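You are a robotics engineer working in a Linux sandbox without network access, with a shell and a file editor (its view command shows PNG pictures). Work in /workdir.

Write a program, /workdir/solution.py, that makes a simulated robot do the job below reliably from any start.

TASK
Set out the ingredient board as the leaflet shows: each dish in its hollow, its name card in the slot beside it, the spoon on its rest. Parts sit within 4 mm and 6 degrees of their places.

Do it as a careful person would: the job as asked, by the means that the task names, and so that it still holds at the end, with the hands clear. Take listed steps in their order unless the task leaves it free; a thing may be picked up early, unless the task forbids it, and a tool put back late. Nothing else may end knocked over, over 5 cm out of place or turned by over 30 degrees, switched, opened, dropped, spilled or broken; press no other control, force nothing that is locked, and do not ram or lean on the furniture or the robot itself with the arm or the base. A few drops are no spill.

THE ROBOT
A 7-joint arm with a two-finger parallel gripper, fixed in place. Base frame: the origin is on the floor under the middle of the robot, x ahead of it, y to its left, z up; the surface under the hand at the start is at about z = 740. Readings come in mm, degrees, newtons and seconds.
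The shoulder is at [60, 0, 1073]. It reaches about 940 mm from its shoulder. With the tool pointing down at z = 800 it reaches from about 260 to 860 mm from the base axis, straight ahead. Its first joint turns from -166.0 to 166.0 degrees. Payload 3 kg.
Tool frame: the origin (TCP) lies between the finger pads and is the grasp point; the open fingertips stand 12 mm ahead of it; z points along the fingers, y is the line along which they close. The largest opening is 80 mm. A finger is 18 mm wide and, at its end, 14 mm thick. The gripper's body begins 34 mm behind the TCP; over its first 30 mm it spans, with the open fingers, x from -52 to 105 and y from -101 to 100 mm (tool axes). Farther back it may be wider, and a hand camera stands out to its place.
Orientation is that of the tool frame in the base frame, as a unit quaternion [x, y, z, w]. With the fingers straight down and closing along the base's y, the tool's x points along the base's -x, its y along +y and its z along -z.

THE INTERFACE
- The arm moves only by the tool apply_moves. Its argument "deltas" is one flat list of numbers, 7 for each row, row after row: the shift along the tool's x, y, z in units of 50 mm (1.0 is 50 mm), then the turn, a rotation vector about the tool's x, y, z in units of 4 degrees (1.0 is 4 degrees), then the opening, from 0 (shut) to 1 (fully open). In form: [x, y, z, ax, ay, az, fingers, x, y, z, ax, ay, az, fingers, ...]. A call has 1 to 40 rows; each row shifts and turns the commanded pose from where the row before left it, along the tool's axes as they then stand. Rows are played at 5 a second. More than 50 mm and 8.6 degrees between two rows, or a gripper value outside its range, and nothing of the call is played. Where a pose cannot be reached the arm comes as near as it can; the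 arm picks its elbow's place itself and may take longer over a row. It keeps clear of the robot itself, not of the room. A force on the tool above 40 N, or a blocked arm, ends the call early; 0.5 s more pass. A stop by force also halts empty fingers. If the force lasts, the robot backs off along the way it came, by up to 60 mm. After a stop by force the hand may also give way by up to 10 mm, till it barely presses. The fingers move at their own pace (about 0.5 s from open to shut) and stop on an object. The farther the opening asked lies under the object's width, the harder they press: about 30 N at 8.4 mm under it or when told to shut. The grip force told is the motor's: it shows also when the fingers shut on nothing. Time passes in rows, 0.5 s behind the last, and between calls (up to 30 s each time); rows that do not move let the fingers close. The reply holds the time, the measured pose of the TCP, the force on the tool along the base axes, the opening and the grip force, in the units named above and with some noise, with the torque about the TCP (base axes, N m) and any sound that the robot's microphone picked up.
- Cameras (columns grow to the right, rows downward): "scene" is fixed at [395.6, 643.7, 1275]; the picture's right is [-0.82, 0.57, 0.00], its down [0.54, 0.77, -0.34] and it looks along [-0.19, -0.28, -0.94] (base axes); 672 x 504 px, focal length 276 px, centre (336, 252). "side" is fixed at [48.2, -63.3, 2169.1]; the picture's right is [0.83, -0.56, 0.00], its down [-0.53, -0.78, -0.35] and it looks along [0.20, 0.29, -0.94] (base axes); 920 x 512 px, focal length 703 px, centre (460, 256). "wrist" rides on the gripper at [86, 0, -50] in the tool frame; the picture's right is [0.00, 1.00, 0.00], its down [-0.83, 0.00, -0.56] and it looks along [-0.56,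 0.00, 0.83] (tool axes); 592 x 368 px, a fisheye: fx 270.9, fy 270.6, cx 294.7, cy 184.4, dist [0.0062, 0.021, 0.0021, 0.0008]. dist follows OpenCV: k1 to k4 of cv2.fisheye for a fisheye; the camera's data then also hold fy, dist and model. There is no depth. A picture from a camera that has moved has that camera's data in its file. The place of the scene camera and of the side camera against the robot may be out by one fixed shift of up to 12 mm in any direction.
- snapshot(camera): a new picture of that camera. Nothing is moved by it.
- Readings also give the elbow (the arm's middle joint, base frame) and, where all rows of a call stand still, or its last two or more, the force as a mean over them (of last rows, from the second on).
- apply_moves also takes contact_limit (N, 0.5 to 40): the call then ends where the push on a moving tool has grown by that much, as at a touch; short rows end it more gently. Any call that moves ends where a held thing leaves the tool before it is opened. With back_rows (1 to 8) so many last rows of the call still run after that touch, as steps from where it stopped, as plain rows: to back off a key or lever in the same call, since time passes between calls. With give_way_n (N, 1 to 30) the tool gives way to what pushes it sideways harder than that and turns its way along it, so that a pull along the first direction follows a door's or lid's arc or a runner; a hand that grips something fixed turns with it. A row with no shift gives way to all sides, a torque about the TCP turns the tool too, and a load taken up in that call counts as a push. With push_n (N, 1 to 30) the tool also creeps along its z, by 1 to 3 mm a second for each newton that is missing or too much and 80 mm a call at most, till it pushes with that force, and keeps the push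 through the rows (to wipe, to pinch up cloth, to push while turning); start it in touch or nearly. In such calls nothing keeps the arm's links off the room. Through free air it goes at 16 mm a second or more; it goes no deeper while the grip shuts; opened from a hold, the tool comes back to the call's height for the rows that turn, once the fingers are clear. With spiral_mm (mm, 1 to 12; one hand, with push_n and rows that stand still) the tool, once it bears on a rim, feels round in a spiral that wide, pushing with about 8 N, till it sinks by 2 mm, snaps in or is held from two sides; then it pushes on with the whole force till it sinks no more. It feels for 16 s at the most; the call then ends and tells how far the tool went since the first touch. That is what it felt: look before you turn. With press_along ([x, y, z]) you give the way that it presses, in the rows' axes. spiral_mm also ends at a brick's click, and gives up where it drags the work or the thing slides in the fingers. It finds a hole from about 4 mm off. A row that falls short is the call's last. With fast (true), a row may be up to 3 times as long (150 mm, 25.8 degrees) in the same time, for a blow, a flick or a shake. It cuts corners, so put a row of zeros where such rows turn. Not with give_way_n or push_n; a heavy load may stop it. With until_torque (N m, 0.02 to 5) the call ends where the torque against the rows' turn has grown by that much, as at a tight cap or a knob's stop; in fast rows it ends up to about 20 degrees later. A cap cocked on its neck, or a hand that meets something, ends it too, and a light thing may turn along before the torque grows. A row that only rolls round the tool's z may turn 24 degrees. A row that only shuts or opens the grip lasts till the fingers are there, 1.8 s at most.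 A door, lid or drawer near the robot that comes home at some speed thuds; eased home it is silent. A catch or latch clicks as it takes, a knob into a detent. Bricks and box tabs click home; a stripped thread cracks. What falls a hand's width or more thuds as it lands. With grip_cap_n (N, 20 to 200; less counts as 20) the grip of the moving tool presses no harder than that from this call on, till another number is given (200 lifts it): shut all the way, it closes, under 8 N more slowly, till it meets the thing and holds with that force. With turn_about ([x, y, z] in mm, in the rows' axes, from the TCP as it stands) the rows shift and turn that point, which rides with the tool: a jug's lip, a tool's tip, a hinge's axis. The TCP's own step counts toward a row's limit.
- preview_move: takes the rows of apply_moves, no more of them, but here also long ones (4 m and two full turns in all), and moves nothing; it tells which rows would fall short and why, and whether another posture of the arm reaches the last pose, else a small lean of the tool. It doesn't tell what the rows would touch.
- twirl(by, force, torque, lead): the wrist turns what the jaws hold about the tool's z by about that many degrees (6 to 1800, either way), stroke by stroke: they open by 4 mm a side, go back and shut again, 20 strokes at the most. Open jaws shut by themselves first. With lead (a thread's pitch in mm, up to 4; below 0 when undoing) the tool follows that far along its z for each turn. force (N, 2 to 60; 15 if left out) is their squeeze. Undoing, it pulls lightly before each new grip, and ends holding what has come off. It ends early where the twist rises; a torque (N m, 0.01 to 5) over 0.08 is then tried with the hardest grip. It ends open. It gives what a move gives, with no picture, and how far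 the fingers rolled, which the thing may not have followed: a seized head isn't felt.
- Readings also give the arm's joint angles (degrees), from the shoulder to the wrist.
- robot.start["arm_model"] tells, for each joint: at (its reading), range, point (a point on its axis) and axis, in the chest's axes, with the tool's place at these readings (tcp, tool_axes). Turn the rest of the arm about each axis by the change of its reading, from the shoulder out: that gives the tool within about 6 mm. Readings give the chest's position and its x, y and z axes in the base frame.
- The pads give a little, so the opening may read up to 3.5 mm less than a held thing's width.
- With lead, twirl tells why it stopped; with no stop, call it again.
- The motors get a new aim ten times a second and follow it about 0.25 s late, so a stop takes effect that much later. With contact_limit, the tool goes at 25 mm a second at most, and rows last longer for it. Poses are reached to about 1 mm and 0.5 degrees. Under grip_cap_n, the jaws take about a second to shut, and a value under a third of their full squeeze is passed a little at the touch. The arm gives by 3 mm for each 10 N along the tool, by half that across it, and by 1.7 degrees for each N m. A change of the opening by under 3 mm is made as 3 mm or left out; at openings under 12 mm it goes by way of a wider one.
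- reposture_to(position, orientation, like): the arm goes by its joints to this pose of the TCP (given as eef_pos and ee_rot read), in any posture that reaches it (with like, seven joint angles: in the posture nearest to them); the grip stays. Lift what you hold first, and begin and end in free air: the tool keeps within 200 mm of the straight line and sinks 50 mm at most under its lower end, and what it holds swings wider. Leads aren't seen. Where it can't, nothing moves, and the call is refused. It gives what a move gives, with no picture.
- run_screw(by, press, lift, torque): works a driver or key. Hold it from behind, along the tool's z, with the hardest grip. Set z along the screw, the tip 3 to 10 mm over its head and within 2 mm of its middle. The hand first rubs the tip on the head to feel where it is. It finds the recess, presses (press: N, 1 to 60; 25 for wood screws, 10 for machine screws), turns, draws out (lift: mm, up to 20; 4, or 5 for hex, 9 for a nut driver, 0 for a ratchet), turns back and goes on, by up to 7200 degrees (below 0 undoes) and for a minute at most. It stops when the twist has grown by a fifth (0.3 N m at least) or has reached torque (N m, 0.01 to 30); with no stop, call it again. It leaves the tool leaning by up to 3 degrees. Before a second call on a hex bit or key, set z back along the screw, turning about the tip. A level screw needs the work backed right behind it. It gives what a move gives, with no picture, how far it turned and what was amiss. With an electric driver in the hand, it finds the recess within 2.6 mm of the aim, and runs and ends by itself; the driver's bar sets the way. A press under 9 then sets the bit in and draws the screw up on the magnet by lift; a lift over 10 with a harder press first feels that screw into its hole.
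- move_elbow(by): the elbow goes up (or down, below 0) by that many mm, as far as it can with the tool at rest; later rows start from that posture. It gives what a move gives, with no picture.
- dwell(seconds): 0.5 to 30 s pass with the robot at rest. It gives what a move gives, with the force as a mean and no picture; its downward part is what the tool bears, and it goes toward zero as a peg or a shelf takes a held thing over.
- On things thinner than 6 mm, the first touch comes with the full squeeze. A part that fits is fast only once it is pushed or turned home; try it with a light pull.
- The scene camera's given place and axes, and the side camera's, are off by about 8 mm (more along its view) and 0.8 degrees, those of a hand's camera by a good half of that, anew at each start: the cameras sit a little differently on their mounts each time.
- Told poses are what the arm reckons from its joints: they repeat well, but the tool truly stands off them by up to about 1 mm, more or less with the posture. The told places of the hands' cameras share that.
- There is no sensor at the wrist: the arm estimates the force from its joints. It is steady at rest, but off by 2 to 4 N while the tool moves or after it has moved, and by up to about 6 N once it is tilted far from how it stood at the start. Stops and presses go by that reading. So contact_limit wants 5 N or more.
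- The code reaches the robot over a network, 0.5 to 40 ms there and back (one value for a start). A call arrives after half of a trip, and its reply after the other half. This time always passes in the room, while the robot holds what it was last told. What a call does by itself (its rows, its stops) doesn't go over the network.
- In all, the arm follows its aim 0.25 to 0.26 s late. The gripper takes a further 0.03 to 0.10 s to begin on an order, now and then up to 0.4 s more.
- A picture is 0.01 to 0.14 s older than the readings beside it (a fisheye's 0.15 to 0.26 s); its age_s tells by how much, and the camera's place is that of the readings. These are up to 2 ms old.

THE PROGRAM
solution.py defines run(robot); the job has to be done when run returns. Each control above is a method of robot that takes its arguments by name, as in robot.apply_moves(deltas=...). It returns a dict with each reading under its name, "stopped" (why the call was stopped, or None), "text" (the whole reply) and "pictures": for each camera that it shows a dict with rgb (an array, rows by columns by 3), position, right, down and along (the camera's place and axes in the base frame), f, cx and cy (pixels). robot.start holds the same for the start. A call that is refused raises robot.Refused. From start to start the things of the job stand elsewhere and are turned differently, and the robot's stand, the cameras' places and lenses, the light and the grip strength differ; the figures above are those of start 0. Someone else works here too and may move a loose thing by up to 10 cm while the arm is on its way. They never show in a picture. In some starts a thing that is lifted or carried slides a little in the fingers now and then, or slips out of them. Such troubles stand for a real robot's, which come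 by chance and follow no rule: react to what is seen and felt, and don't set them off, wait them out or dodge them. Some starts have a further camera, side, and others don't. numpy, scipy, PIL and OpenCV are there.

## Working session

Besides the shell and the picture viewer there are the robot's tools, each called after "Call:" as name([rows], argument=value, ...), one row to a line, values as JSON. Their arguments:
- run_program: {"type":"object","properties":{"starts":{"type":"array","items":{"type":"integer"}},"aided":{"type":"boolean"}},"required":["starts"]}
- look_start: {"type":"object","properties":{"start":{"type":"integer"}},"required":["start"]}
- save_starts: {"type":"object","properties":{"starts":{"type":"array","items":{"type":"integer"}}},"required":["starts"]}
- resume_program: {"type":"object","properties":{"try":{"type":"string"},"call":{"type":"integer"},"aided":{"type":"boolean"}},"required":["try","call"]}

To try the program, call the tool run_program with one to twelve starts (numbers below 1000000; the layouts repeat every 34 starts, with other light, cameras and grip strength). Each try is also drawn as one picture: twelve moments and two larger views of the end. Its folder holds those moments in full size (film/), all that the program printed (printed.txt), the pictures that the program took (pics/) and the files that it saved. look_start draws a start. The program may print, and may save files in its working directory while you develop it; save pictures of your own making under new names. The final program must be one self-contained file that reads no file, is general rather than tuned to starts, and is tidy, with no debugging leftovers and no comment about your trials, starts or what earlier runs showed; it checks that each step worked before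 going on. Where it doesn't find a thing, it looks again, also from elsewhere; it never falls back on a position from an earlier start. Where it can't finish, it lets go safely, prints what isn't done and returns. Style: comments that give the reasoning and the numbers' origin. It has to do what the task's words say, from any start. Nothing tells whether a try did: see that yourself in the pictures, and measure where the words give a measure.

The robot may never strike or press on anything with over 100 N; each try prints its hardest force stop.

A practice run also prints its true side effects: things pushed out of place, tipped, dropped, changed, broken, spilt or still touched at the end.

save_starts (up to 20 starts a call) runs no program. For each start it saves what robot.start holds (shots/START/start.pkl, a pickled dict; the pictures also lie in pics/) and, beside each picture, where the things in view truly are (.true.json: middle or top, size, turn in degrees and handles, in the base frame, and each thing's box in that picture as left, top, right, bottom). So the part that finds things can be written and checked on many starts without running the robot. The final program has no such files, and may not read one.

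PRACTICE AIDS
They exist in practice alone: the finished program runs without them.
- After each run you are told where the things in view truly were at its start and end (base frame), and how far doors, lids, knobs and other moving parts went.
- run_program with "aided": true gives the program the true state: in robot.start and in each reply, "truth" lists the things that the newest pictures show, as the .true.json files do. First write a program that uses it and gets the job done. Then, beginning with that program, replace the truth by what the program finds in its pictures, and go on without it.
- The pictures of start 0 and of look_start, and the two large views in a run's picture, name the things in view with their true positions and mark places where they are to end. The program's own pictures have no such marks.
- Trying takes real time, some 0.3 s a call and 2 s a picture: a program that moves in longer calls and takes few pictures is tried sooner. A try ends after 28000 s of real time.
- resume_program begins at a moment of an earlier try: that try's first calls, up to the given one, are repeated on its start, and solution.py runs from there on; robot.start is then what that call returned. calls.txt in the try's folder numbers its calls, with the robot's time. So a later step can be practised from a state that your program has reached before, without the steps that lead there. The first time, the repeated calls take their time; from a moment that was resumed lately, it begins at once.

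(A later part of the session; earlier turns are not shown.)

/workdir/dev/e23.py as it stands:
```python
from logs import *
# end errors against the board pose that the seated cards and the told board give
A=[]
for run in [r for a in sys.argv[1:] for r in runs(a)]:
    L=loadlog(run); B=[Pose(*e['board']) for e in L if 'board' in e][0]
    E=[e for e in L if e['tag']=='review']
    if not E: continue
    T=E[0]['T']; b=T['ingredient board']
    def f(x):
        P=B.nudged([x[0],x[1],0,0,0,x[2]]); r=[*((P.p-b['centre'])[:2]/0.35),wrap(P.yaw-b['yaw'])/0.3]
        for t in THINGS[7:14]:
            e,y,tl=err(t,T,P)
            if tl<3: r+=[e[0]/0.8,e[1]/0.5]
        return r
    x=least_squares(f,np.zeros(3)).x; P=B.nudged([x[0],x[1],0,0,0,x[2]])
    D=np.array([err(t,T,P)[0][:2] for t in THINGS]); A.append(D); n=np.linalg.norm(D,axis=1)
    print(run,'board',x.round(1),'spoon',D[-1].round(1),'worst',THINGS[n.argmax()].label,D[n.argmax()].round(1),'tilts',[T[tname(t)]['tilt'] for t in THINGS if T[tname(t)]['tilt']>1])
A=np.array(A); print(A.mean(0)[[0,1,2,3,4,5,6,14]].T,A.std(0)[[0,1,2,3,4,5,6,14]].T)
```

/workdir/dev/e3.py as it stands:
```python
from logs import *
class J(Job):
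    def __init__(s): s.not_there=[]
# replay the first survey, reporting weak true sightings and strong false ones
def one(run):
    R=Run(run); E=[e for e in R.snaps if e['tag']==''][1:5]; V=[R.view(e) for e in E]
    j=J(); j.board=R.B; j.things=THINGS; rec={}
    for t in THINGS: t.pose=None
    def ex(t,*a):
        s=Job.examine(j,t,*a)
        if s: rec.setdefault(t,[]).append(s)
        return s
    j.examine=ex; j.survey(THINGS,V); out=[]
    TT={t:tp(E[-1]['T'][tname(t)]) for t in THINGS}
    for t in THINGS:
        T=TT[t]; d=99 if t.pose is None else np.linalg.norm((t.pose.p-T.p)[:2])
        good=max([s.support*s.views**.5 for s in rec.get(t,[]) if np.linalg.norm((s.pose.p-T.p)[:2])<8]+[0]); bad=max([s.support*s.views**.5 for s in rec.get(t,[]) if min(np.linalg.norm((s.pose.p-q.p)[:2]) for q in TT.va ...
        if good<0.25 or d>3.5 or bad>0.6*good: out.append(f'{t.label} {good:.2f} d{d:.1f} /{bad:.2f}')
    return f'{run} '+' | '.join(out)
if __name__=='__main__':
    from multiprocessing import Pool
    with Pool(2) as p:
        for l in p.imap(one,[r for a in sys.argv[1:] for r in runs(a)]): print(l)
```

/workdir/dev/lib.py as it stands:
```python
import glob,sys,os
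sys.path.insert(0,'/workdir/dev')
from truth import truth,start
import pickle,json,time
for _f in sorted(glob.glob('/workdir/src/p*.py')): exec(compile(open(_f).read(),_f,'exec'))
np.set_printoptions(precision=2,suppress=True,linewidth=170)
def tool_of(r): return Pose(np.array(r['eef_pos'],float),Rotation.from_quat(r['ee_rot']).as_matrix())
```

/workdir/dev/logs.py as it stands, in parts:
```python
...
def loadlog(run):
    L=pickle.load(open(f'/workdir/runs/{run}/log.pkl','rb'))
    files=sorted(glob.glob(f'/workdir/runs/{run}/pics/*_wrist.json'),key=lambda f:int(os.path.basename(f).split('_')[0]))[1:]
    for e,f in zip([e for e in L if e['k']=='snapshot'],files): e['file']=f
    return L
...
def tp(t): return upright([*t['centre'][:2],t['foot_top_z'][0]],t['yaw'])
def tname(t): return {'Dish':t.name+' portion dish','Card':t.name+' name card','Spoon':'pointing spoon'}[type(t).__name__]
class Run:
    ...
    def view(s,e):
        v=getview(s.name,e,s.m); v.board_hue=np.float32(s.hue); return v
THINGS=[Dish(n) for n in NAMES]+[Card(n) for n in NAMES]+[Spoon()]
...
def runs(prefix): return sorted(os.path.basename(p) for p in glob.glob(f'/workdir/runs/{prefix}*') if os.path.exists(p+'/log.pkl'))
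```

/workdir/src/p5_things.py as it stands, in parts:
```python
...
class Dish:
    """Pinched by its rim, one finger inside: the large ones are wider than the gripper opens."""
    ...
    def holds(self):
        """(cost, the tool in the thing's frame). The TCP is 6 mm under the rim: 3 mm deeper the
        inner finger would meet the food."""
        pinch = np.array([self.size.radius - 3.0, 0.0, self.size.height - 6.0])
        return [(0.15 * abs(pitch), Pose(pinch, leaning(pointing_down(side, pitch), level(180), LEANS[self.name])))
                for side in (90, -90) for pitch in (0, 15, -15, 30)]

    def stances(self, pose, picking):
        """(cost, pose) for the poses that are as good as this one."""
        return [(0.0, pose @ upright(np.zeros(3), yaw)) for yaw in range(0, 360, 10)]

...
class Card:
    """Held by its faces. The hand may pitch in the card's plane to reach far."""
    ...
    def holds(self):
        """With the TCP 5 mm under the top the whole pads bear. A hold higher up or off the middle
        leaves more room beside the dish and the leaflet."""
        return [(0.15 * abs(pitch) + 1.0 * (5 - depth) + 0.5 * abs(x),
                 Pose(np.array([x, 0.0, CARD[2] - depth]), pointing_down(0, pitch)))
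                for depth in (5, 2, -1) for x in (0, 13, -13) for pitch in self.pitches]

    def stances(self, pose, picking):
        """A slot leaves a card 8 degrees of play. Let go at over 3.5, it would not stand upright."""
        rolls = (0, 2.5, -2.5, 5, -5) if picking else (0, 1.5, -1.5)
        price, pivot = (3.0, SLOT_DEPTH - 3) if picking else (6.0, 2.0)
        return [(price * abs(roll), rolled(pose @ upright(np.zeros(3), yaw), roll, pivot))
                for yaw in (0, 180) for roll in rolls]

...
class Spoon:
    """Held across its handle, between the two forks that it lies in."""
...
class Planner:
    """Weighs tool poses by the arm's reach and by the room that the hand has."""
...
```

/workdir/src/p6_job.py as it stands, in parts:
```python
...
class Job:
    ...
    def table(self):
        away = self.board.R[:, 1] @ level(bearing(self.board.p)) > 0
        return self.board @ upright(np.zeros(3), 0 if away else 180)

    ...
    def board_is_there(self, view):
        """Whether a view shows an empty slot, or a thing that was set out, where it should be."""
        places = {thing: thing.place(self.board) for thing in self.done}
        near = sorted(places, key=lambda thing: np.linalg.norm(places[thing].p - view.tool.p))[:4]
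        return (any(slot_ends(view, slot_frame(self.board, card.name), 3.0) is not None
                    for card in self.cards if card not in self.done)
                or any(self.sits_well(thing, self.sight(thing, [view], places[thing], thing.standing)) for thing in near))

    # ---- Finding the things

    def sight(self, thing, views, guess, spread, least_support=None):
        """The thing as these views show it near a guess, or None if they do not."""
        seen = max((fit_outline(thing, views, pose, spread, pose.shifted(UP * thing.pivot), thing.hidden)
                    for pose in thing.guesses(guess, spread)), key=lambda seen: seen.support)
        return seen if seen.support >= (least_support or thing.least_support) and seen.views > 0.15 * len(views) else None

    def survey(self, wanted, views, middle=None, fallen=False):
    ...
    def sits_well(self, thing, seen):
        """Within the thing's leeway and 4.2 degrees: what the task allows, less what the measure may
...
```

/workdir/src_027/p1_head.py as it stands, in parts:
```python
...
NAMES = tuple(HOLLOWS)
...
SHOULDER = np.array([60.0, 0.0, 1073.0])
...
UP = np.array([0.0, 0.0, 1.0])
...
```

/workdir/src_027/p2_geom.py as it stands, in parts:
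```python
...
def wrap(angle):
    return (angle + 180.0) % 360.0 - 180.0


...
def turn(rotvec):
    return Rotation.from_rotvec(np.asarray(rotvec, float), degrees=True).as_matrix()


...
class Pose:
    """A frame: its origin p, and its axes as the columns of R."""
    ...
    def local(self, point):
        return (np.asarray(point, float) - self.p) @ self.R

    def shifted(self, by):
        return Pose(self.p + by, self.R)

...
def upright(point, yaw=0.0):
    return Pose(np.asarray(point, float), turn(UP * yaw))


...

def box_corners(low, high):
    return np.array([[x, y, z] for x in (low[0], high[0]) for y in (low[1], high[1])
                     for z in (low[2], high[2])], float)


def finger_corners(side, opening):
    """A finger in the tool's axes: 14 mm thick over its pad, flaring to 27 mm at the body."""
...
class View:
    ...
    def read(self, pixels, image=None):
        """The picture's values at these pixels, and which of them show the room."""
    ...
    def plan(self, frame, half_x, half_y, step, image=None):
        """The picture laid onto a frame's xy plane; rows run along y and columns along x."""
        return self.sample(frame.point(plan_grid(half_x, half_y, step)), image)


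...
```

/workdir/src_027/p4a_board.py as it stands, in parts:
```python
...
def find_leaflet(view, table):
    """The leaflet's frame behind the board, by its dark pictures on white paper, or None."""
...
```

```bash
cd /workdir && python - <<'EOF'
def sub(path, old, new):
    s=open(path).read(); assert s.count(old)==1,(path,old,s.count(old)); open(path,'w').write(s.replace(old,new))
sub('src/p2_geom.py','''def box_corners(low, high):
    return np.array([[x, y, z] for x in (low[0], high[0]) for y in (low[1], high[1])
                     for z in (low[2], high[2])], float)


''','')
J='src/p6_job.py'
sub(J,'''                or any(self.sits_well(thing, self.sight(thing, [view], places[thing], thing.standing)) for thing in near))
''','''                or any(self.sits_well(thing, self.sight(thing, [view], places[thing], thing.standing))
                       for thing in near))
''')
sub(J,'''        return seen if seen.support >= (least_support or thing.least_support) and seen.views > 0.15 * len(views) else None
''','''        clear = seen.support >= (least_support or thing.least_support)
        return seen if clear and seen.views > 0.15 * len(views) else None
''')
EOF
./build.sh && cd dev && time python e3.py 022 023; cd .. && ./build.sh dev/spy.py
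```

```text
1565 solution.py
022_start50 
022_start51 
022_start52 
022_start53 
022_start54 
022_start55 
022_start56 tomato card 0.46 d3.9 /0.00
022_start57 
023_start55 onion card 0.43 d3.6 /0.00
023_start58 tomato card 0.44 d3.6 /0.00
023_start59 tomato card 0.47 d3.9 /0.00 | onion card 0.52 d3.6 /0.00
023_start60 
023_start61 chilli card 0.65 d0.5 /0.40
023_start62 
023_start64 
023_start65 
023_start66 tomato card 0.41 d3.1 /0.31
023_start67 chilli card 0.60 d2.9 /0.38
1623 solution.py
real	1m23.304s
user	2m21.078s
sys	0m15.926s
```

Call:
run_program(starts=[68,73,78,83], aided=true)

```text
start 68: the program ran to its end; ended at 590 s after 416 calls; force stops 0; side effects: none; picture: runs/028_start68/film.png
truly, at the start (base frame, mm): ingredient board middle [355.0, 391.0, 756.0], turned -48.0 degrees; pointing spoon middle [105.0, 560.0, 754.0], turned 45.0 degrees; potato portion dish middle [134.0, 805.0, 771.0], turned -134.0 degrees; potato name card middle [534.0, 142.0, 765.0], turned -45.0 degrees; tomato portion dish middle [646.0, 132.0, 765.0], turned -29.0 degrees; tomato name card middle [664.0, 272.0, 765.0], turned -45.0 degrees; chilli portion dish middle [274.0, 735.0, 765.0], turned -102.0 degrees; chilli name card middle [599.0, 207.0, 765.0], turned -45.0 degrees; ginger portion dish middle [602.0, -14.0, 765.0], turned -147.0 degrees; ginger name card middle [501.0, 110.0, 765.0], turned -45.0 degrees; onion portion dish middle [185.0, 647.0, 765.0], turned -45.0 degrees; onion name card middle [696.0, 305.0, 765.0], turned -45.0 degrees; fenugreek portion dish middle [766.0, 193.0, 771.0], turned -45.0 degrees; fenugreek name card middle [631.0, 240.0, 765.0], turned -45.0 degrees; carrot portion dish middle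 [23.0, 688.0, 771.0], turned -25.0 degrees; carrot name card middle [566.0, 175.0, 765.0], turned -45.0 degrees
truly, at the end (base frame, mm): ingredient board middle [355.0, 391.0, 756.0], turned -48.0 degrees; pointing spoon middle [349.0, 180.0, 768.0], turned -48.0 degrees; potato portion dish middle [399.0, 430.0, 775.0], turned -122.0 degrees; potato name card middle [463.0, 488.0, 769.0], turned -48.0 degrees; tomato portion dish middle [336.0, 542.0, 769.0], turned -28.0 degrees; tomato name card middle [378.0, 581.0, 769.0], turned 132.0 degrees; chilli portion dish middle [504.0, 356.0, 769.0], turned -102.0 degrees; chilli name card middle [548.0, 395.0, 769.0], turned -48.0 degrees; ginger portion dish middle [242.0, 509.0, 769.0], turned -146.0 degrees; ginger name card middle [190.0, 475.0, 769.0], turned -48.0 degrees; onion portion dish middle [464.0, 267.0, 769.0], turned -45.0 degrees; onion name card middle [424.0, 217.0, 769.0], turned -48.0 degrees; fenugreek portion dish middle [260.0, 396.0, 775.0], turned -47.0 degrees; fenugreek name card middle [211.0, 333.0, 769.0], turned -48.0 degrees; carrot portion dish middle [353.0, 294.0, 775.0], turned -8.0 degrees; carrot name card middle [281.0, 255.0, 769.0], turned -48.0 degrees
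  >> 284 set_out/put/insert/grip_afresh ginger card
The board is set out.
calls 416 clock 590.2

start 73: the program ran to its end; ended at 652 s after 458 calls; force stops 0; side effects: none; picture: runs/028_start73/film.png
truly, at the start (base frame, mm): ingredient board middle [441.0, 401.0, 756.0], turned -48.0 degrees; pointing spoon middle [170.0, 564.0, 754.0], turned 43.0 degrees; potato portion dish middle [217.0, 786.0, 771.0], turned -47.0 degrees; potato name card middle [605.0, 142.0, 765.0], turned -45.0 degrees; tomato portion dish middle [746.0, 103.0, 765.0], turned -45.0 degrees; tomato name card middle [735.0, 272.0, 765.0], turned -45.0 degrees; chilli portion dish middle [337.0, 733.0, 765.0], turned 38.0 degrees; chilli name card middle [670.0, 207.0, 765.0], turned -45.0 degrees; ginger portion dish middle [651.0, 13.0, 765.0], turned -132.0 degrees; ginger name card middle [572.0, 110.0, 765.0], turned -45.0 degrees; onion portion dish middle [253.0, 649.0, 765.0], turned -47.0 degrees; onion name card middle [767.0, 305.0, 765.0], turned -45.0 degrees; fenugreek portion dish middle [837.0, 193.0, 771.0], turned -45.0 degrees; fenugreek name card middle [702.0, 240.0, 765.0], turned -45.0 degrees; carrot portion dish middle [85.0, 663.0, 771.0], turned -47.0 degrees; carrot name card middle [637.0, 175.0, 765.0], turned -45.0 degrees
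truly, at the end (base frame, mm): ingredient board middle [441.0, 401.0, 756.0], turned -48.0 degrees; pointing spoon middle [433.0, 189.0, 768.0], turned -48.0 degrees; potato portion dish middle [487.0, 440.0, 775.0], turned -36.0 degrees; potato name card middle [550.0, 497.0, 769.0], turned -48.0 degrees; tomato portion dish middle [423.0, 552.0, 769.0], turned -47.0 degrees; tomato name card middle [465.0, 590.0, 769.0], turned 132.0 degrees; chilli portion dish middle [590.0, 365.0, 769.0], turned 57.0 degrees; chilli name card middle [633.0, 404.0, 769.0], turned -48.0 degrees; ginger portion dish middle [331.0, 521.0, 769.0], turned -133.0 degrees; ginger name card middle [276.0, 488.0, 769.0], turned -48.0 degrees; onion portion dish middle [549.0, 275.0, 769.0], turned -47.0 degrees; onion name card middle [509.0, 226.0, 769.0], turned -48.0 degrees; fenugreek portion dish middle [346.0, 407.0, 775.0], turned -47.0 degrees; fenugreek name card middle [296.0, 344.0, 769.0], turned -48.0 degrees; carrot portion dish middle [438.0, 305.0, 775.0], turned -31.0 degrees; carrot name card middle [365.0, 267.0, 769.0], turned -48.0 degrees
  >> 311 set_out/put/insert/grip_afresh onion card
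  >> 327 set_out/put/insert/grip_afresh onion card
  >> 343 set_out/put/insert/grip_afresh onion card
  repost 451 [-70.0, -27.0, 109.3, 112.9, 26.5, 70.7, -14.3] [39.6, 10.4, 6.9, 114.3, -0.4, 65.2, 4.8]
  >> 452 review/inspect tomato card
The board is set out.
calls 458 clock 652.3

start 78: the program ran to its end; ended at 566 s after 407 calls; force stops 0; side effects: none; picture: runs/028_start78/film.png
truly, at the start (base frame, mm): ingredient board middle [374.0, 330.0, 756.0], turned -42.0 degrees; pointing spoon middle [104.0, 501.0, 754.0], turned 42.0 degrees; potato portion dish middle [153.0, 722.0, 771.0], turned -48.0 degrees; potato name card middle [534.0, 71.0, 765.0], turned -45.0 degrees; tomato portion dish middle [675.0, 32.0, 765.0], turned -45.0 degrees; tomato name card middle [664.0, 202.0, 765.0], turned -45.0 degrees; chilli portion dish middle [268.0, 655.0, 765.0], turned -48.0 degrees; chilli name card middle [599.0, 136.0, 765.0], turned -45.0 degrees; ginger portion dish middle [599.0, -45.0, 765.0], turned -45.0 degrees; ginger name card middle [501.0, 39.0, 765.0], turned -45.0 degrees; onion portion dish middle [188.0, 584.0, 765.0], turned -48.0 degrees; onion name card middle [697.0, 234.0, 765.0], turned -45.0 degrees; fenugreek portion dish middle [766.0, 122.0, 771.0], turned -45.0 degrees; fenugreek name card middle [631.0, 169.0, 765.0], turned -45.0 degrees; carrot portion dish middle [20.0, 600.0, 771.0], turned -48.0 degrees; carrot name card middle [566.0, 104.0, 765.0], turned -45.0 degrees
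truly, at the end (base frame, mm): ingredient board middle [374.0, 330.0, 756.0], turned -42.0 degrees; pointing spoon middle [386.0, 120.0, 768.0], turned -42.0 degrees; potato portion dish middle [414.0, 373.0, 775.0], turned -47.0 degrees; potato name card middle [472.0, 437.0, 769.0], turned -42.0 degrees; tomato portion dish middle [340.0, 479.0, 769.0], turned -44.0 degrees; tomato name card middle [380.0, 521.0, 769.0], turned -42.0 degrees; chilli portion dish middle [526.0, 309.0, 769.0], turned -47.0 degrees; chilli name card middle [564.0, 352.0, 769.0], turned -43.0 degrees; ginger portion dish middle [250.0, 437.0, 769.0], turned -47.0 degrees; ginger name card middle [201.0, 399.0, 769.0], turned -42.0 degrees; onion portion dish middle [493.0, 215.0, 769.0], turned -48.0 degrees; onion name card middle [459.0, 163.0, 769.0], turned -42.0 degrees; fenugreek portion dish middle [279.0, 327.0, 775.0], turned -27.0 degrees; fenugreek name card middle [235.0, 260.0, 769.0], turned -42.0 degrees; carrot portion dish middle [382.0, 234.0, 775.0], turned -49.0 degrees; carrot name card middle [312.0, 188.0, 769.0], turned -42.0 degrees
The board is set out.
calls 407 clock 566.0

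start 83: the program ran to its end; ended at 589 s after 414 calls; force stops 0; side effects: none; picture: runs/028_start83/film.png
truly, at the start (base frame, mm): ingredient board middle [469.0, 421.0, 756.0], turned -44.0 degrees; pointing spoon middle [161.0, 573.0, 754.0], turned 43.0 degrees; potato portion dish middle [183.0, 763.0, 771.0], turned 53.0 degrees; potato name card middle [605.0, 142.0, 765.0], turned -45.0 degrees; tomato portion dish middle [746.0, 103.0, 765.0], turned -45.0 degrees; tomato name card middle [735.0, 272.0, 765.0], turned -45.0 degrees; chilli portion dish middle [324.0, 728.0, 765.0], turned -47.0 degrees; chilli name card middle [670.0, 207.0, 765.0], turned -45.0 degrees; ginger portion dish middle [668.0, -6.0, 765.0], turned 103.0 degrees; ginger name card middle [572.0, 110.0, 765.0], turned -45.0 degrees; onion portion dish middle [270.0, 646.0, 765.0], turned -48.0 degrees; onion name card middle [767.0, 305.0, 765.0], turned -45.0 degrees; fenugreek portion dish middle [837.0, 193.0, 771.0], turned -45.0 degrees; fenugreek name card middle [702.0, 240.0, 765.0], turned -45.0 degrees; carrot portion dish middle [63.0, 648.0, 771.0], turned 106.0 degrees; carrot name card middle [637.0, 175.0, 765.0], turned -45.0 degrees
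truly, at the end (base frame, mm): ingredient board middle [469.0, 421.0, 756.0], turned -44.0 degrees; pointing spoon middle [479.0, 210.0, 768.0], turned -44.0 degrees; potato portion dish middle [510.0, 464.0, 775.0], turned 54.0 degrees; potato name card middle [569.0, 527.0, 769.0], turned -43.0 degrees; tomato portion dish middle [439.0, 571.0, 769.0], turned -44.0 degrees; tomato name card middle [478.0, 611.0, 769.0], turned -44.0 degrees; chilli portion dish middle [621.0, 397.0, 769.0], turned -48.0 degrees; chilli name card middle [659.0, 440.0, 769.0], turned -44.0 degrees; ginger portion dish middle [348.0, 531.0, 769.0], turned 102.0 degrees; ginger name card middle [297.0, 493.0, 769.0], turned -44.0 degrees; onion portion dish middle [586.0, 305.0, 769.0], turned -48.0 degrees; onion name card middle [550.0, 253.0, 769.0], turned -43.0 degrees; fenugreek portion dish middle [375.0, 422.0, 775.0], turned -33.0 degrees; fenugreek name card middle [329.0, 353.0, 769.0], turned -44.0 degrees; carrot portion dish middle [476.0, 327.0, 775.0], turned 105.0 degrees; carrot name card middle [405.0, 281.0, 769.0], turned -44.0 degrees
  >> 408 review/inspect tomato card
The board is set out.
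calls 414 clock 588.6
```

```bash
cd /workdir/dev && python e23.py 028; cd ..; ls runs/028_start68; ls runs/028_start68/film; cat dev/logs.py
```

```text
028_start68 board [199.8   7.8  47.6] spoon [-542.8  457.2] worst spoon [-542.8  457.2] tilts []
028_start73 board [200.2  -2.5  48.6] spoon [-552.5  463.5] worst spoon [-552.5  463.5] tilts []
028_start78 board [201.2 -23.8  46.3] spoon [-530.9  498.1] worst spoon [-530.9  498.1] tilts []
028_start83 board [204.4 -40.5  49.2] spoon [-546.5  508.7] worst spoon [-546.5  508.7] tilts []
[[ -17.03  -79.23  -99.23  -71.38 -180.11 -149.9  -193.97 -543.17]
 [ 224.48  139.36   37.01  281.9    38.13  231.8   129.88  481.85]] [[14.93 13.98 13.74 14.86 12.67 14.39 14.13  7.88]
 [14.64 14.17 13.17 15.21 13.5  16.04 15.13 21.96]]
calls.txt
film
film.png
log.pkl
pics
printed.txt
solution.py
00_0s.png
01_27s.png
02_60s.png
03_90s.png
04_115s.png
05_148s.png
06_188s.png
07_240s.png
08_305s.png
09_403s.png
10_500s.png
11_590s.png
from lib import *
def loadlog(run):
    L=pickle.load(open(f'/workdir/runs/{run}/log.pkl','rb'))
    files=sorted(glob.glob(f'/workdir/runs/{run}/pics/*_wrist.json'),key=lambda f:int(os.path.basename(f).split('_')[0]))[1:]
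    for e,f in zip([e for e in L if e['k']=='snapshot'],files): e['file']=f
    return L
def getview(run,e,mount=None):
    j=json.load(open(e['file']))
    j['rgb']=cv2.imread(e['file'][:-4]+'png')[:,:,::-1]
    v=View(j,tool_of(e),e['gripper_width'])
    return v.mount(mount) if mount is not None else v
def mount_of(L): return [e['mount'] for e in L if 'mount' in e][-1]
def board_of(L): return Pose(*[e['board'] for e in L if 'board' in e][-1])
RUNS=['012_start0','013_start11','013_start4','013_start29','013_start28']
def tp(t): return upright([*t['centre'][:2],t['foot_top_z'][0]],t['yaw'])
def tname(t): return {'Dish':t.name+' portion dish','Card':t.name+' name card','Spoon':'pointing spoon'}[type(t).__name__]
class Run:
    def __init__(s,run):
        s.name=run; s.L=loadlog(run); s.m=mount_of(s.L); s.B=board_of(s.L); s.snaps=[e for e in s.L if 'file' in e]
        s.B=[Pose(*e['board']) for e in s.L if 'board' in e][0]
        if os.path.exists(f'/workdir/v/cal_{run}.pkl'): p,Rm,s.m=pickle.load(open(f'/workdir/v/cal_{run}.pkl','rb')); s.B=Pose(p,Rm)
        s.table=s.B if s.B.R[:,1]@level(bearing(s.B.p))>0 else s.B@upright(np.zeros(3),180)
        v=getview(run,s.snaps[0],s.m); rgb,seen=v.plan(s.B,200,150,4); s.hue=np.median(hues(rgb[seen]),0)
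    def view(s,e):
        v=getview(s.name,e,s.m); v.board_hue=np.float32(s.hue); return v
THINGS=[Dish(n) for n in NAMES]+[Card(n) for n in NAMES]+[Spoon()]
def draw(v,t,pose,col=(0,255,0),im=None):
    im=v.rgb.copy() if im is None else im
    for p in v.project(pose.point(t.outline(pose.local(v.pose.p))[0])):
        x,y=np.round(p).astype(int)
        if 0<=x<im.shape[1] and 0<=y<im.shape[0]: im[y,x]=col
    return im
def true_board(T):
    b=T['ingredient board']; return upright([*b['centre'][:2],758.2],b['yaw'])
def err(t,T,B):
    q=T[tname(t)]; e=t.place(B).local(q['centre'])-UP*t.height/2
    return e,(0 if isinstance(t,Dish) else wrap(2*(q['yaw']-B.yaw))/2),q['tilt']
def runs(prefix): return sorted(os.path.basename(p) for p in glob.glob(f'/workdir/runs/{prefix}*') if os.path.exists(p+'/log.pkl'))
```

View /workdir/runs/028_start68/film.png

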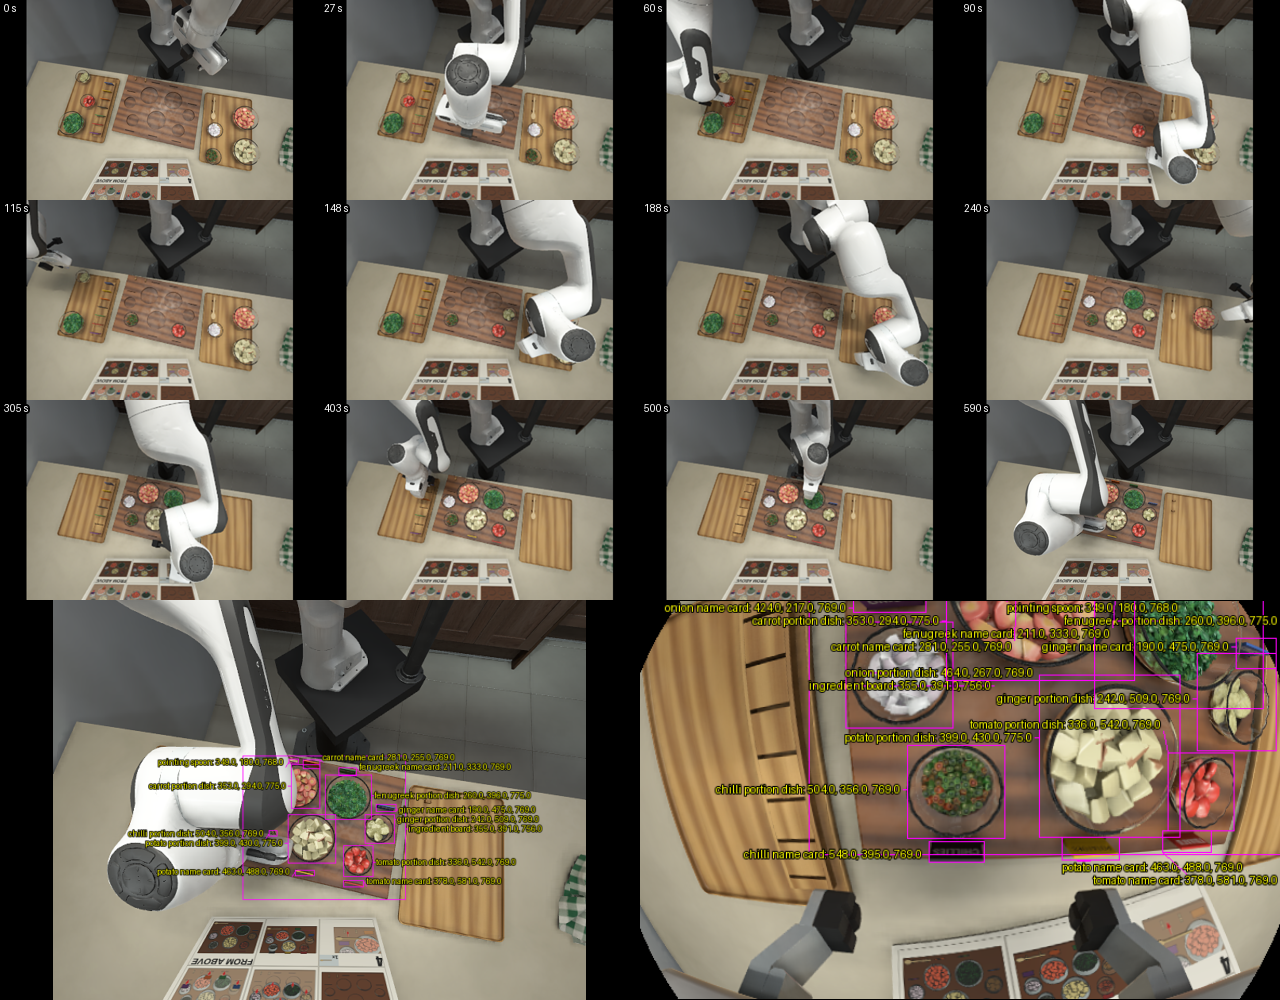

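```bash
cd /workdir/dev && sed -i "s/T=E\[0\]\['T'\]/T=E[-1]['T']/" e23.py && python e23.py 028; cd ..; grep -c truly runs/028_start68/printed.txt; ls start0 start0/pics; ls v | head -50; ls runs/028_start68/pics | head -24
```

```text
028_start68 board [-0.   0.5  0. ] spoon [-0.4 -0.2] worst carrot dish [ 1.2 -0.8] tilts []
028_start73 board [-0.5  0.4 -0.1] spoon [ 0.7 -1. ] worst tomato card [-0.4 -1.7] tilts [4]
028_start78 board [-0.4  0.8 -0.1] spoon [-1.5 -0.5] worst carrot dish [1.9 0.6] tilts []
028_start83 board [-0.3 -0.1  0.1] spoon [0.7 0. ] worst carrot dish [1.2 2.6] tilts [3]
[[-0.24  0.46  1.04  0.96  0.57  0.46  1.26 -0.11]
 [-0.36 -0.41 -0.57 -0.5  -0.15 -0.2   0.51 -0.44]] [[0.36 0.44 0.46 0.34 0.43 0.32 0.42 0.89]
 [0.45 0.56 0.24 0.86 0.57 1.22 1.3  0.38]]
0
start0:
pics

start0/pics:
000_scene.json
000_scene.png
000_side.json
000_side.png
000_wrist.json
000_wrist.png
a.npy
a.png
cal_012_start0.pkl
cal_013_start11.pkl
cal_013_start28.pkl
cal_013_start29.pkl
cal_013_start4.pkl
cal_014_start34.pkl
cal_014_start35.pkl
cal_014_start36.pkl
cal_014_start37.pkl
cal_014_start38.pkl
cal_014_start39.pkl
cal_014_start40.pkl
cal_014_start41.pkl
m1.png
s.png
s1.png
scene0.png
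scene1.png
scene2.png
scene3.png
side.png
spy_quiet.py
src_before_fixes
000_scene.json
000_scene.png
000_side.json
000_side.png
000_wrist.json
000_wrist.png
003_wrist.json
003_wrist.png
007_wrist.json
007_wrist.png
010_wrist.json
010_wrist.png
014_wrist.json
014_wrist.png
018_wrist.json
018_wrist.png
021_wrist.json
021_wrist.png
025_wrist.json
025_wrist.png
029_wrist.json
029_wrist.png
032_wrist.json
032_wrist.png
```

```bash
cd /workdir/dev && cat > e45.py <<'EOF'
from logs import *
for run in [r for a in sys.argv[1:] for r in runs(a)]:
    L=loadlog(run)
    for n in NAMES:
        k=n+' name card'; h=[]; last=None
        for e in L:
            q=e['T'].get(k)
            if q and k in e['seen'] and e['held']!=k and 766<q['centre'][2]<772 and q['tilt']!=last:
                last=q['tilt']; h.append((e['n'],round(e['clock']),e['tag'].replace('set_out/',''),q['tilt']))
        if h and h[-1][-1]>1: print(run,n,h)
EOF
python e45.py 028 023 022 021
```

```text
028_start73 tomato [(211, 314, 'put tomato card', 0), (212, 315, 'put tomato card', 3), (213, 317, 'put tomato card', 4)]
028_start83 tomato [(236, 346, 'put tomato card', 0), (237, 347, 'put tomato card', 3)]
023_start60 potato [(224, 325, 'put potato card', 0), (225, 326, 'put potato card', 4), (226, 328, 'put potato card', 2)]
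023_start61 fenugreek [(330, 471, 'put fenugreek card', 0), (331, 472, 'put fenugreek card', 2)]
023_start66 tomato [(358, 501, 'put tomato card', 3), (359, 502, 'put tomato card', 5), (360, 504, 'put tomato card', 3)]
023_start66 chilli [(384, 536, 'put chilli card', 2), (385, 537, 'put chilli card', 4), (386, 539, 'put chilli card', 2)]
023_start67 tomato [(198, 294, 'put tomato card', 0), (199, 295, 'put tomato card', 2)]
```

```bash
cd /workdir && python - <<'EOF'
import cv2
im=cv2.imread('runs/028_start68/pics/025_wrist.png')
cv2.imwrite('v/s.png',cv2.resize(im[::-1,::-1],None,fx=2.2,fy=2.2,interpolation=cv2.INTER_CUBIC))
EOF
```

```text
(no output)
```

View /workdir/v/s.png

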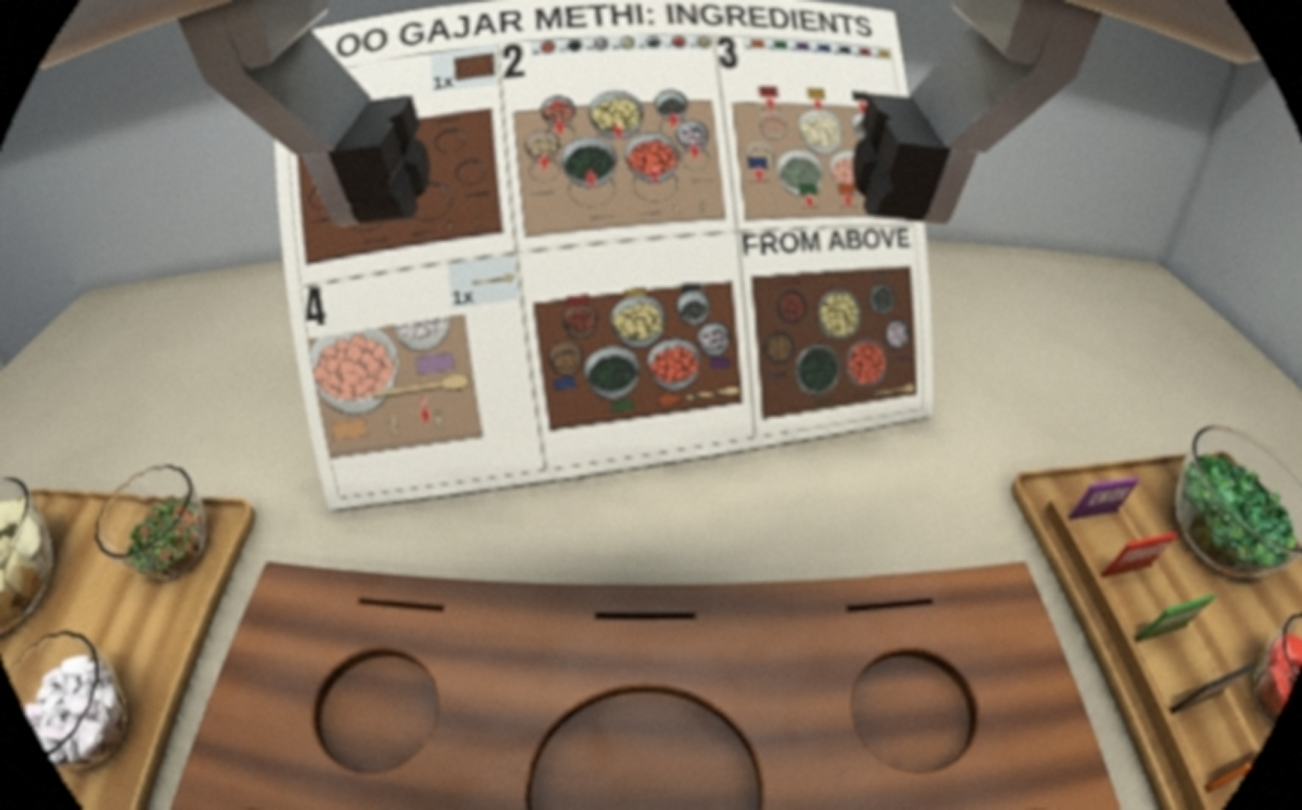

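```bash
cd /workdir/dev && cat > e46.py <<'EOF'
from logs import *
rows=[]
for run in ('028_start68','028_start78'):
    R=Run(run); t=THINGS[7]; T=R.L[-1]['T']; P=tp(T[tname(t)]); print(run,P.yaw,R.B.yaw)
    P=upright(P.p,R.B.yaw)
    c=[]
    for e in R.snaps:
        q=e['T'][tname(t)]
        if np.linalg.norm(np.array(q['centre'][:2])-P.p[:2])>3 or e['held']==tname(t): continue
        v=R.view(e); cam=P.local(v.pose.p)-UP*21; d=np.linalg.norm(cam)
        F=P@Pose(np.array([0,np.sign(cam[1])*1.3,21.]),turn([90,0,0]) if cam[1]<0 else turn(UP*180)@turn([90,0,0]))
        rgb,seen=v.plan(F,30,26,0.2)
        if seen.mean()>0.9: c.append((abs(cam[1])/d**3,cam[1]<0,rgb[::-1]))
    c.sort(key=lambda x:-x[0]); ims=[x[2] for x in c if x[1]][:3]+[x[2] for x in c if not x[1]][:1]
    while len(ims)<4: ims.append(ims[0]*0)
    rows.append(np.hstack(ims))
cv2.imwrite('/workdir/v/s.png',np.clip(np.vstack(rows)[:,:,::-1]*1.5,0,255))
# flips
import collections
C=collections.Counter(); n=0
for run in [r for a in ('021','022','023','028') for r in runs(a)]:
    L=loadlog(run); T=L[-1]['T']; b=T['ingredient board']['yaw']; n+=1
    f=[k for k in NAMES if abs(wrap(T[k+' name card']['yaw']-b))>90]; print(run,b,f)
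EOF
python e46.py
```

```text
028_start68 132.0 -47.79419124782839
028_start78 -42.0 -42.39951546461375
021_start4 46.0 ['tomato', 'potato', 'chilli', 'ginger', 'onion', 'fenugreek', 'carrot']
021_start44 -42.0 []
021_start46 -44.0 []
021_start47 -46.0 []
021_start48 -45.0 []
021_start49 -44.0 []
022_start50 -44.0 ['tomato']
022_start51 131.0 ['tomato', 'potato', 'chilli', 'ginger', 'onion', 'fenugreek', 'carrot']
022_start52 -45.0 []
022_start53 -46.0 []
022_start54 -43.0 []
022_start55 -46.0 ['ginger', 'fenugreek']
022_start56 -46.0 []
022_start57 -44.0 []
023_start55 -46.0 ['ginger', 'onion']
023_start58 -45.0 []
023_start59 -92.0 ['tomato', 'potato']
023_start60 -89.0 ['ginger', 'onion']
023_start61 -49.0 ['tomato', 'fenugreek']
023_start62 -44.0 ['tomato', 'ginger', 'onion']
023_start64 -43.0 []
023_start65 -47.0 []
023_start66 133.0 ['tomato', 'potato', 'chilli', 'ginger', 'onion', 'fenugreek', 'carrot']
023_start67 -47.0 ['carrot']
028_start68 -48.0 ['tomato']
028_start73 -48.0 ['tomato']
028_start78 -42.0 []
028_start83 -44.0 [][ WARN:0@1.926] global loadsave.cpp:1063 imwrite_ Unsupported depth image for selected encoder is fallbacked to CV_8U.
```

View /workdir/v/s.png

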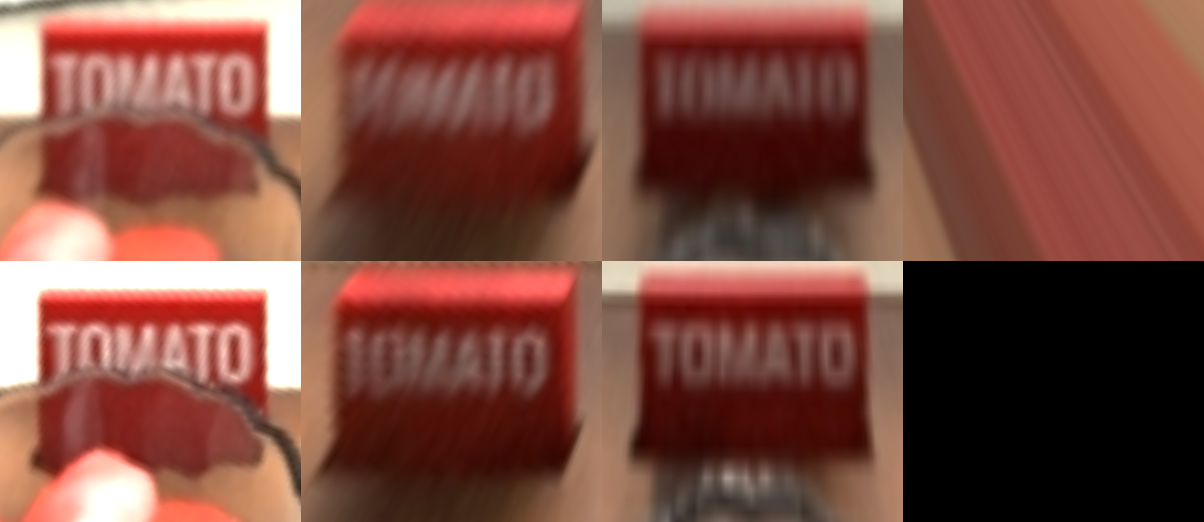

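```bash
cd /workdir/dev && cat > e47.py <<'EOF'
from logs import *
def one(run):
    R=Run(run); T0=None
    E=[e for e in R.snaps if e['tag']=='']; T0=E[4]['T']
    things=[Dish(n) for n in NAMES]+[Card(n) for n in NAMES]+[Spoon()]
    P=Planner(things); P.leaflet=find_leaflet(R.view(E[0]),R.table); B=R.B
    for t in things: t.pose=t.place(B) if isinstance(t,Dish) else tp(T0[tname(t)])
    out=[]; rel=[round(wrap(t.pose.yaw-R.table.yaw)) for t in things[7:14]]
    for c in sorted(things[7:14],key=lambda t:-np.linalg.norm(t.place(B).p-SHOULDER)):
        place=c.place(B); best={0:(np.inf,),180:(np.inf,)}
        for cost,hold in c.holds():
            res={}
            for picking,pose in ((True,c.pose),(False,place.shifted(UP*c.drop))):
                for k,st in c.stances(pose,picking):
                    tool=st@hold; y=0 if abs(wrap(st.yaw-pose.yaw))<90 else 180
                    v=k+P.cost(tool,c,c.approach if picking else c.release)+0.5*(tool.tilt-hold.tilt)
                    res[picking,y]=min(res.get((picking,y),np.inf),v)
            for a in (0,180):
                for b in (0,180):
                    v=cost+res[True,a]+res[False,b]; f=(a+b)%360
                    if v<best[f][0]: best[f]=(v,round(hold.tilt))
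        c.pose=place
        if best[0][0]>best[180][0]+1: out.append(f'{c.name} {best[0][0]:.0f}/{best[180][0]:.0f} p{best[0][1:]}/{best[180][1:]}')
    return f'{run} turned={abs(wrap(B.yaw-R.table.yaw))>90} {set(rel)} '+' | '.join(out)
if __name__=='__main__':
    from multiprocessing import Pool
    with Pool(2) as p:
        for l in p.imap(one,[r for a in sys.argv[1:] for r in runs(a)]): print(l)
EOF
time python e47.py 021 022 023 028 014
```

```text
021_start4 turned=True {0} 
021_start44 turned=False {-3} 
021_start46 turned=False {-1} 
021_start47 turned=False {1} 
021_start48 turned=False {0} 
021_start49 turned=False {-1} 
022_start50 turned=False {-1} 
022_start51 turned=True {4} 
022_start52 turned=False {0} 
022_start53 turned=False {1} 
022_start54 turned=False {-2} 
022_start55 turned=False {1} onion 42/36 p(20,)/(20,)
022_start56 turned=False {1} 
022_start57 turned=False {-1} 
023_start55 turned=False {1} onion 42/36 p(20,)/(20,)
023_start58 turned=False {0} 
023_start59 turned=False {2} 
023_start60 turned=False {-1} onion 16/11 p(20,)/(20,)
023_start61 turned=False {4} 
023_start62 turned=False {-1} tomato 40/31 p(0,)/(10,) | onion 42/36 p(20,)/(20,)
023_start64 turned=False {-2} 
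023_start65 turned=False {3} 
023_start66 turned=True {2} 
023_start67 turned=False {2} 
028_start68 turned=False {3} 
028_start73 turned=False {3} 
028_start78 turned=False {-3} 
028_start83 turned=False {-1} 
014_start34 turned=False {3} 
014_start35 turned=False {0} 
014_start36 turned=False {-1} 
014_start37 turned=False {0} 
014_start38 turned=True {-1} 
014_start39 turned=False {3} 
014_start40 turned=False {-1} 
014_start41 turned=False {3} onion 42/36 p(20,)/(20,)
real	1m28.974s
user	2m49.425s
sys	0m4.292s
```

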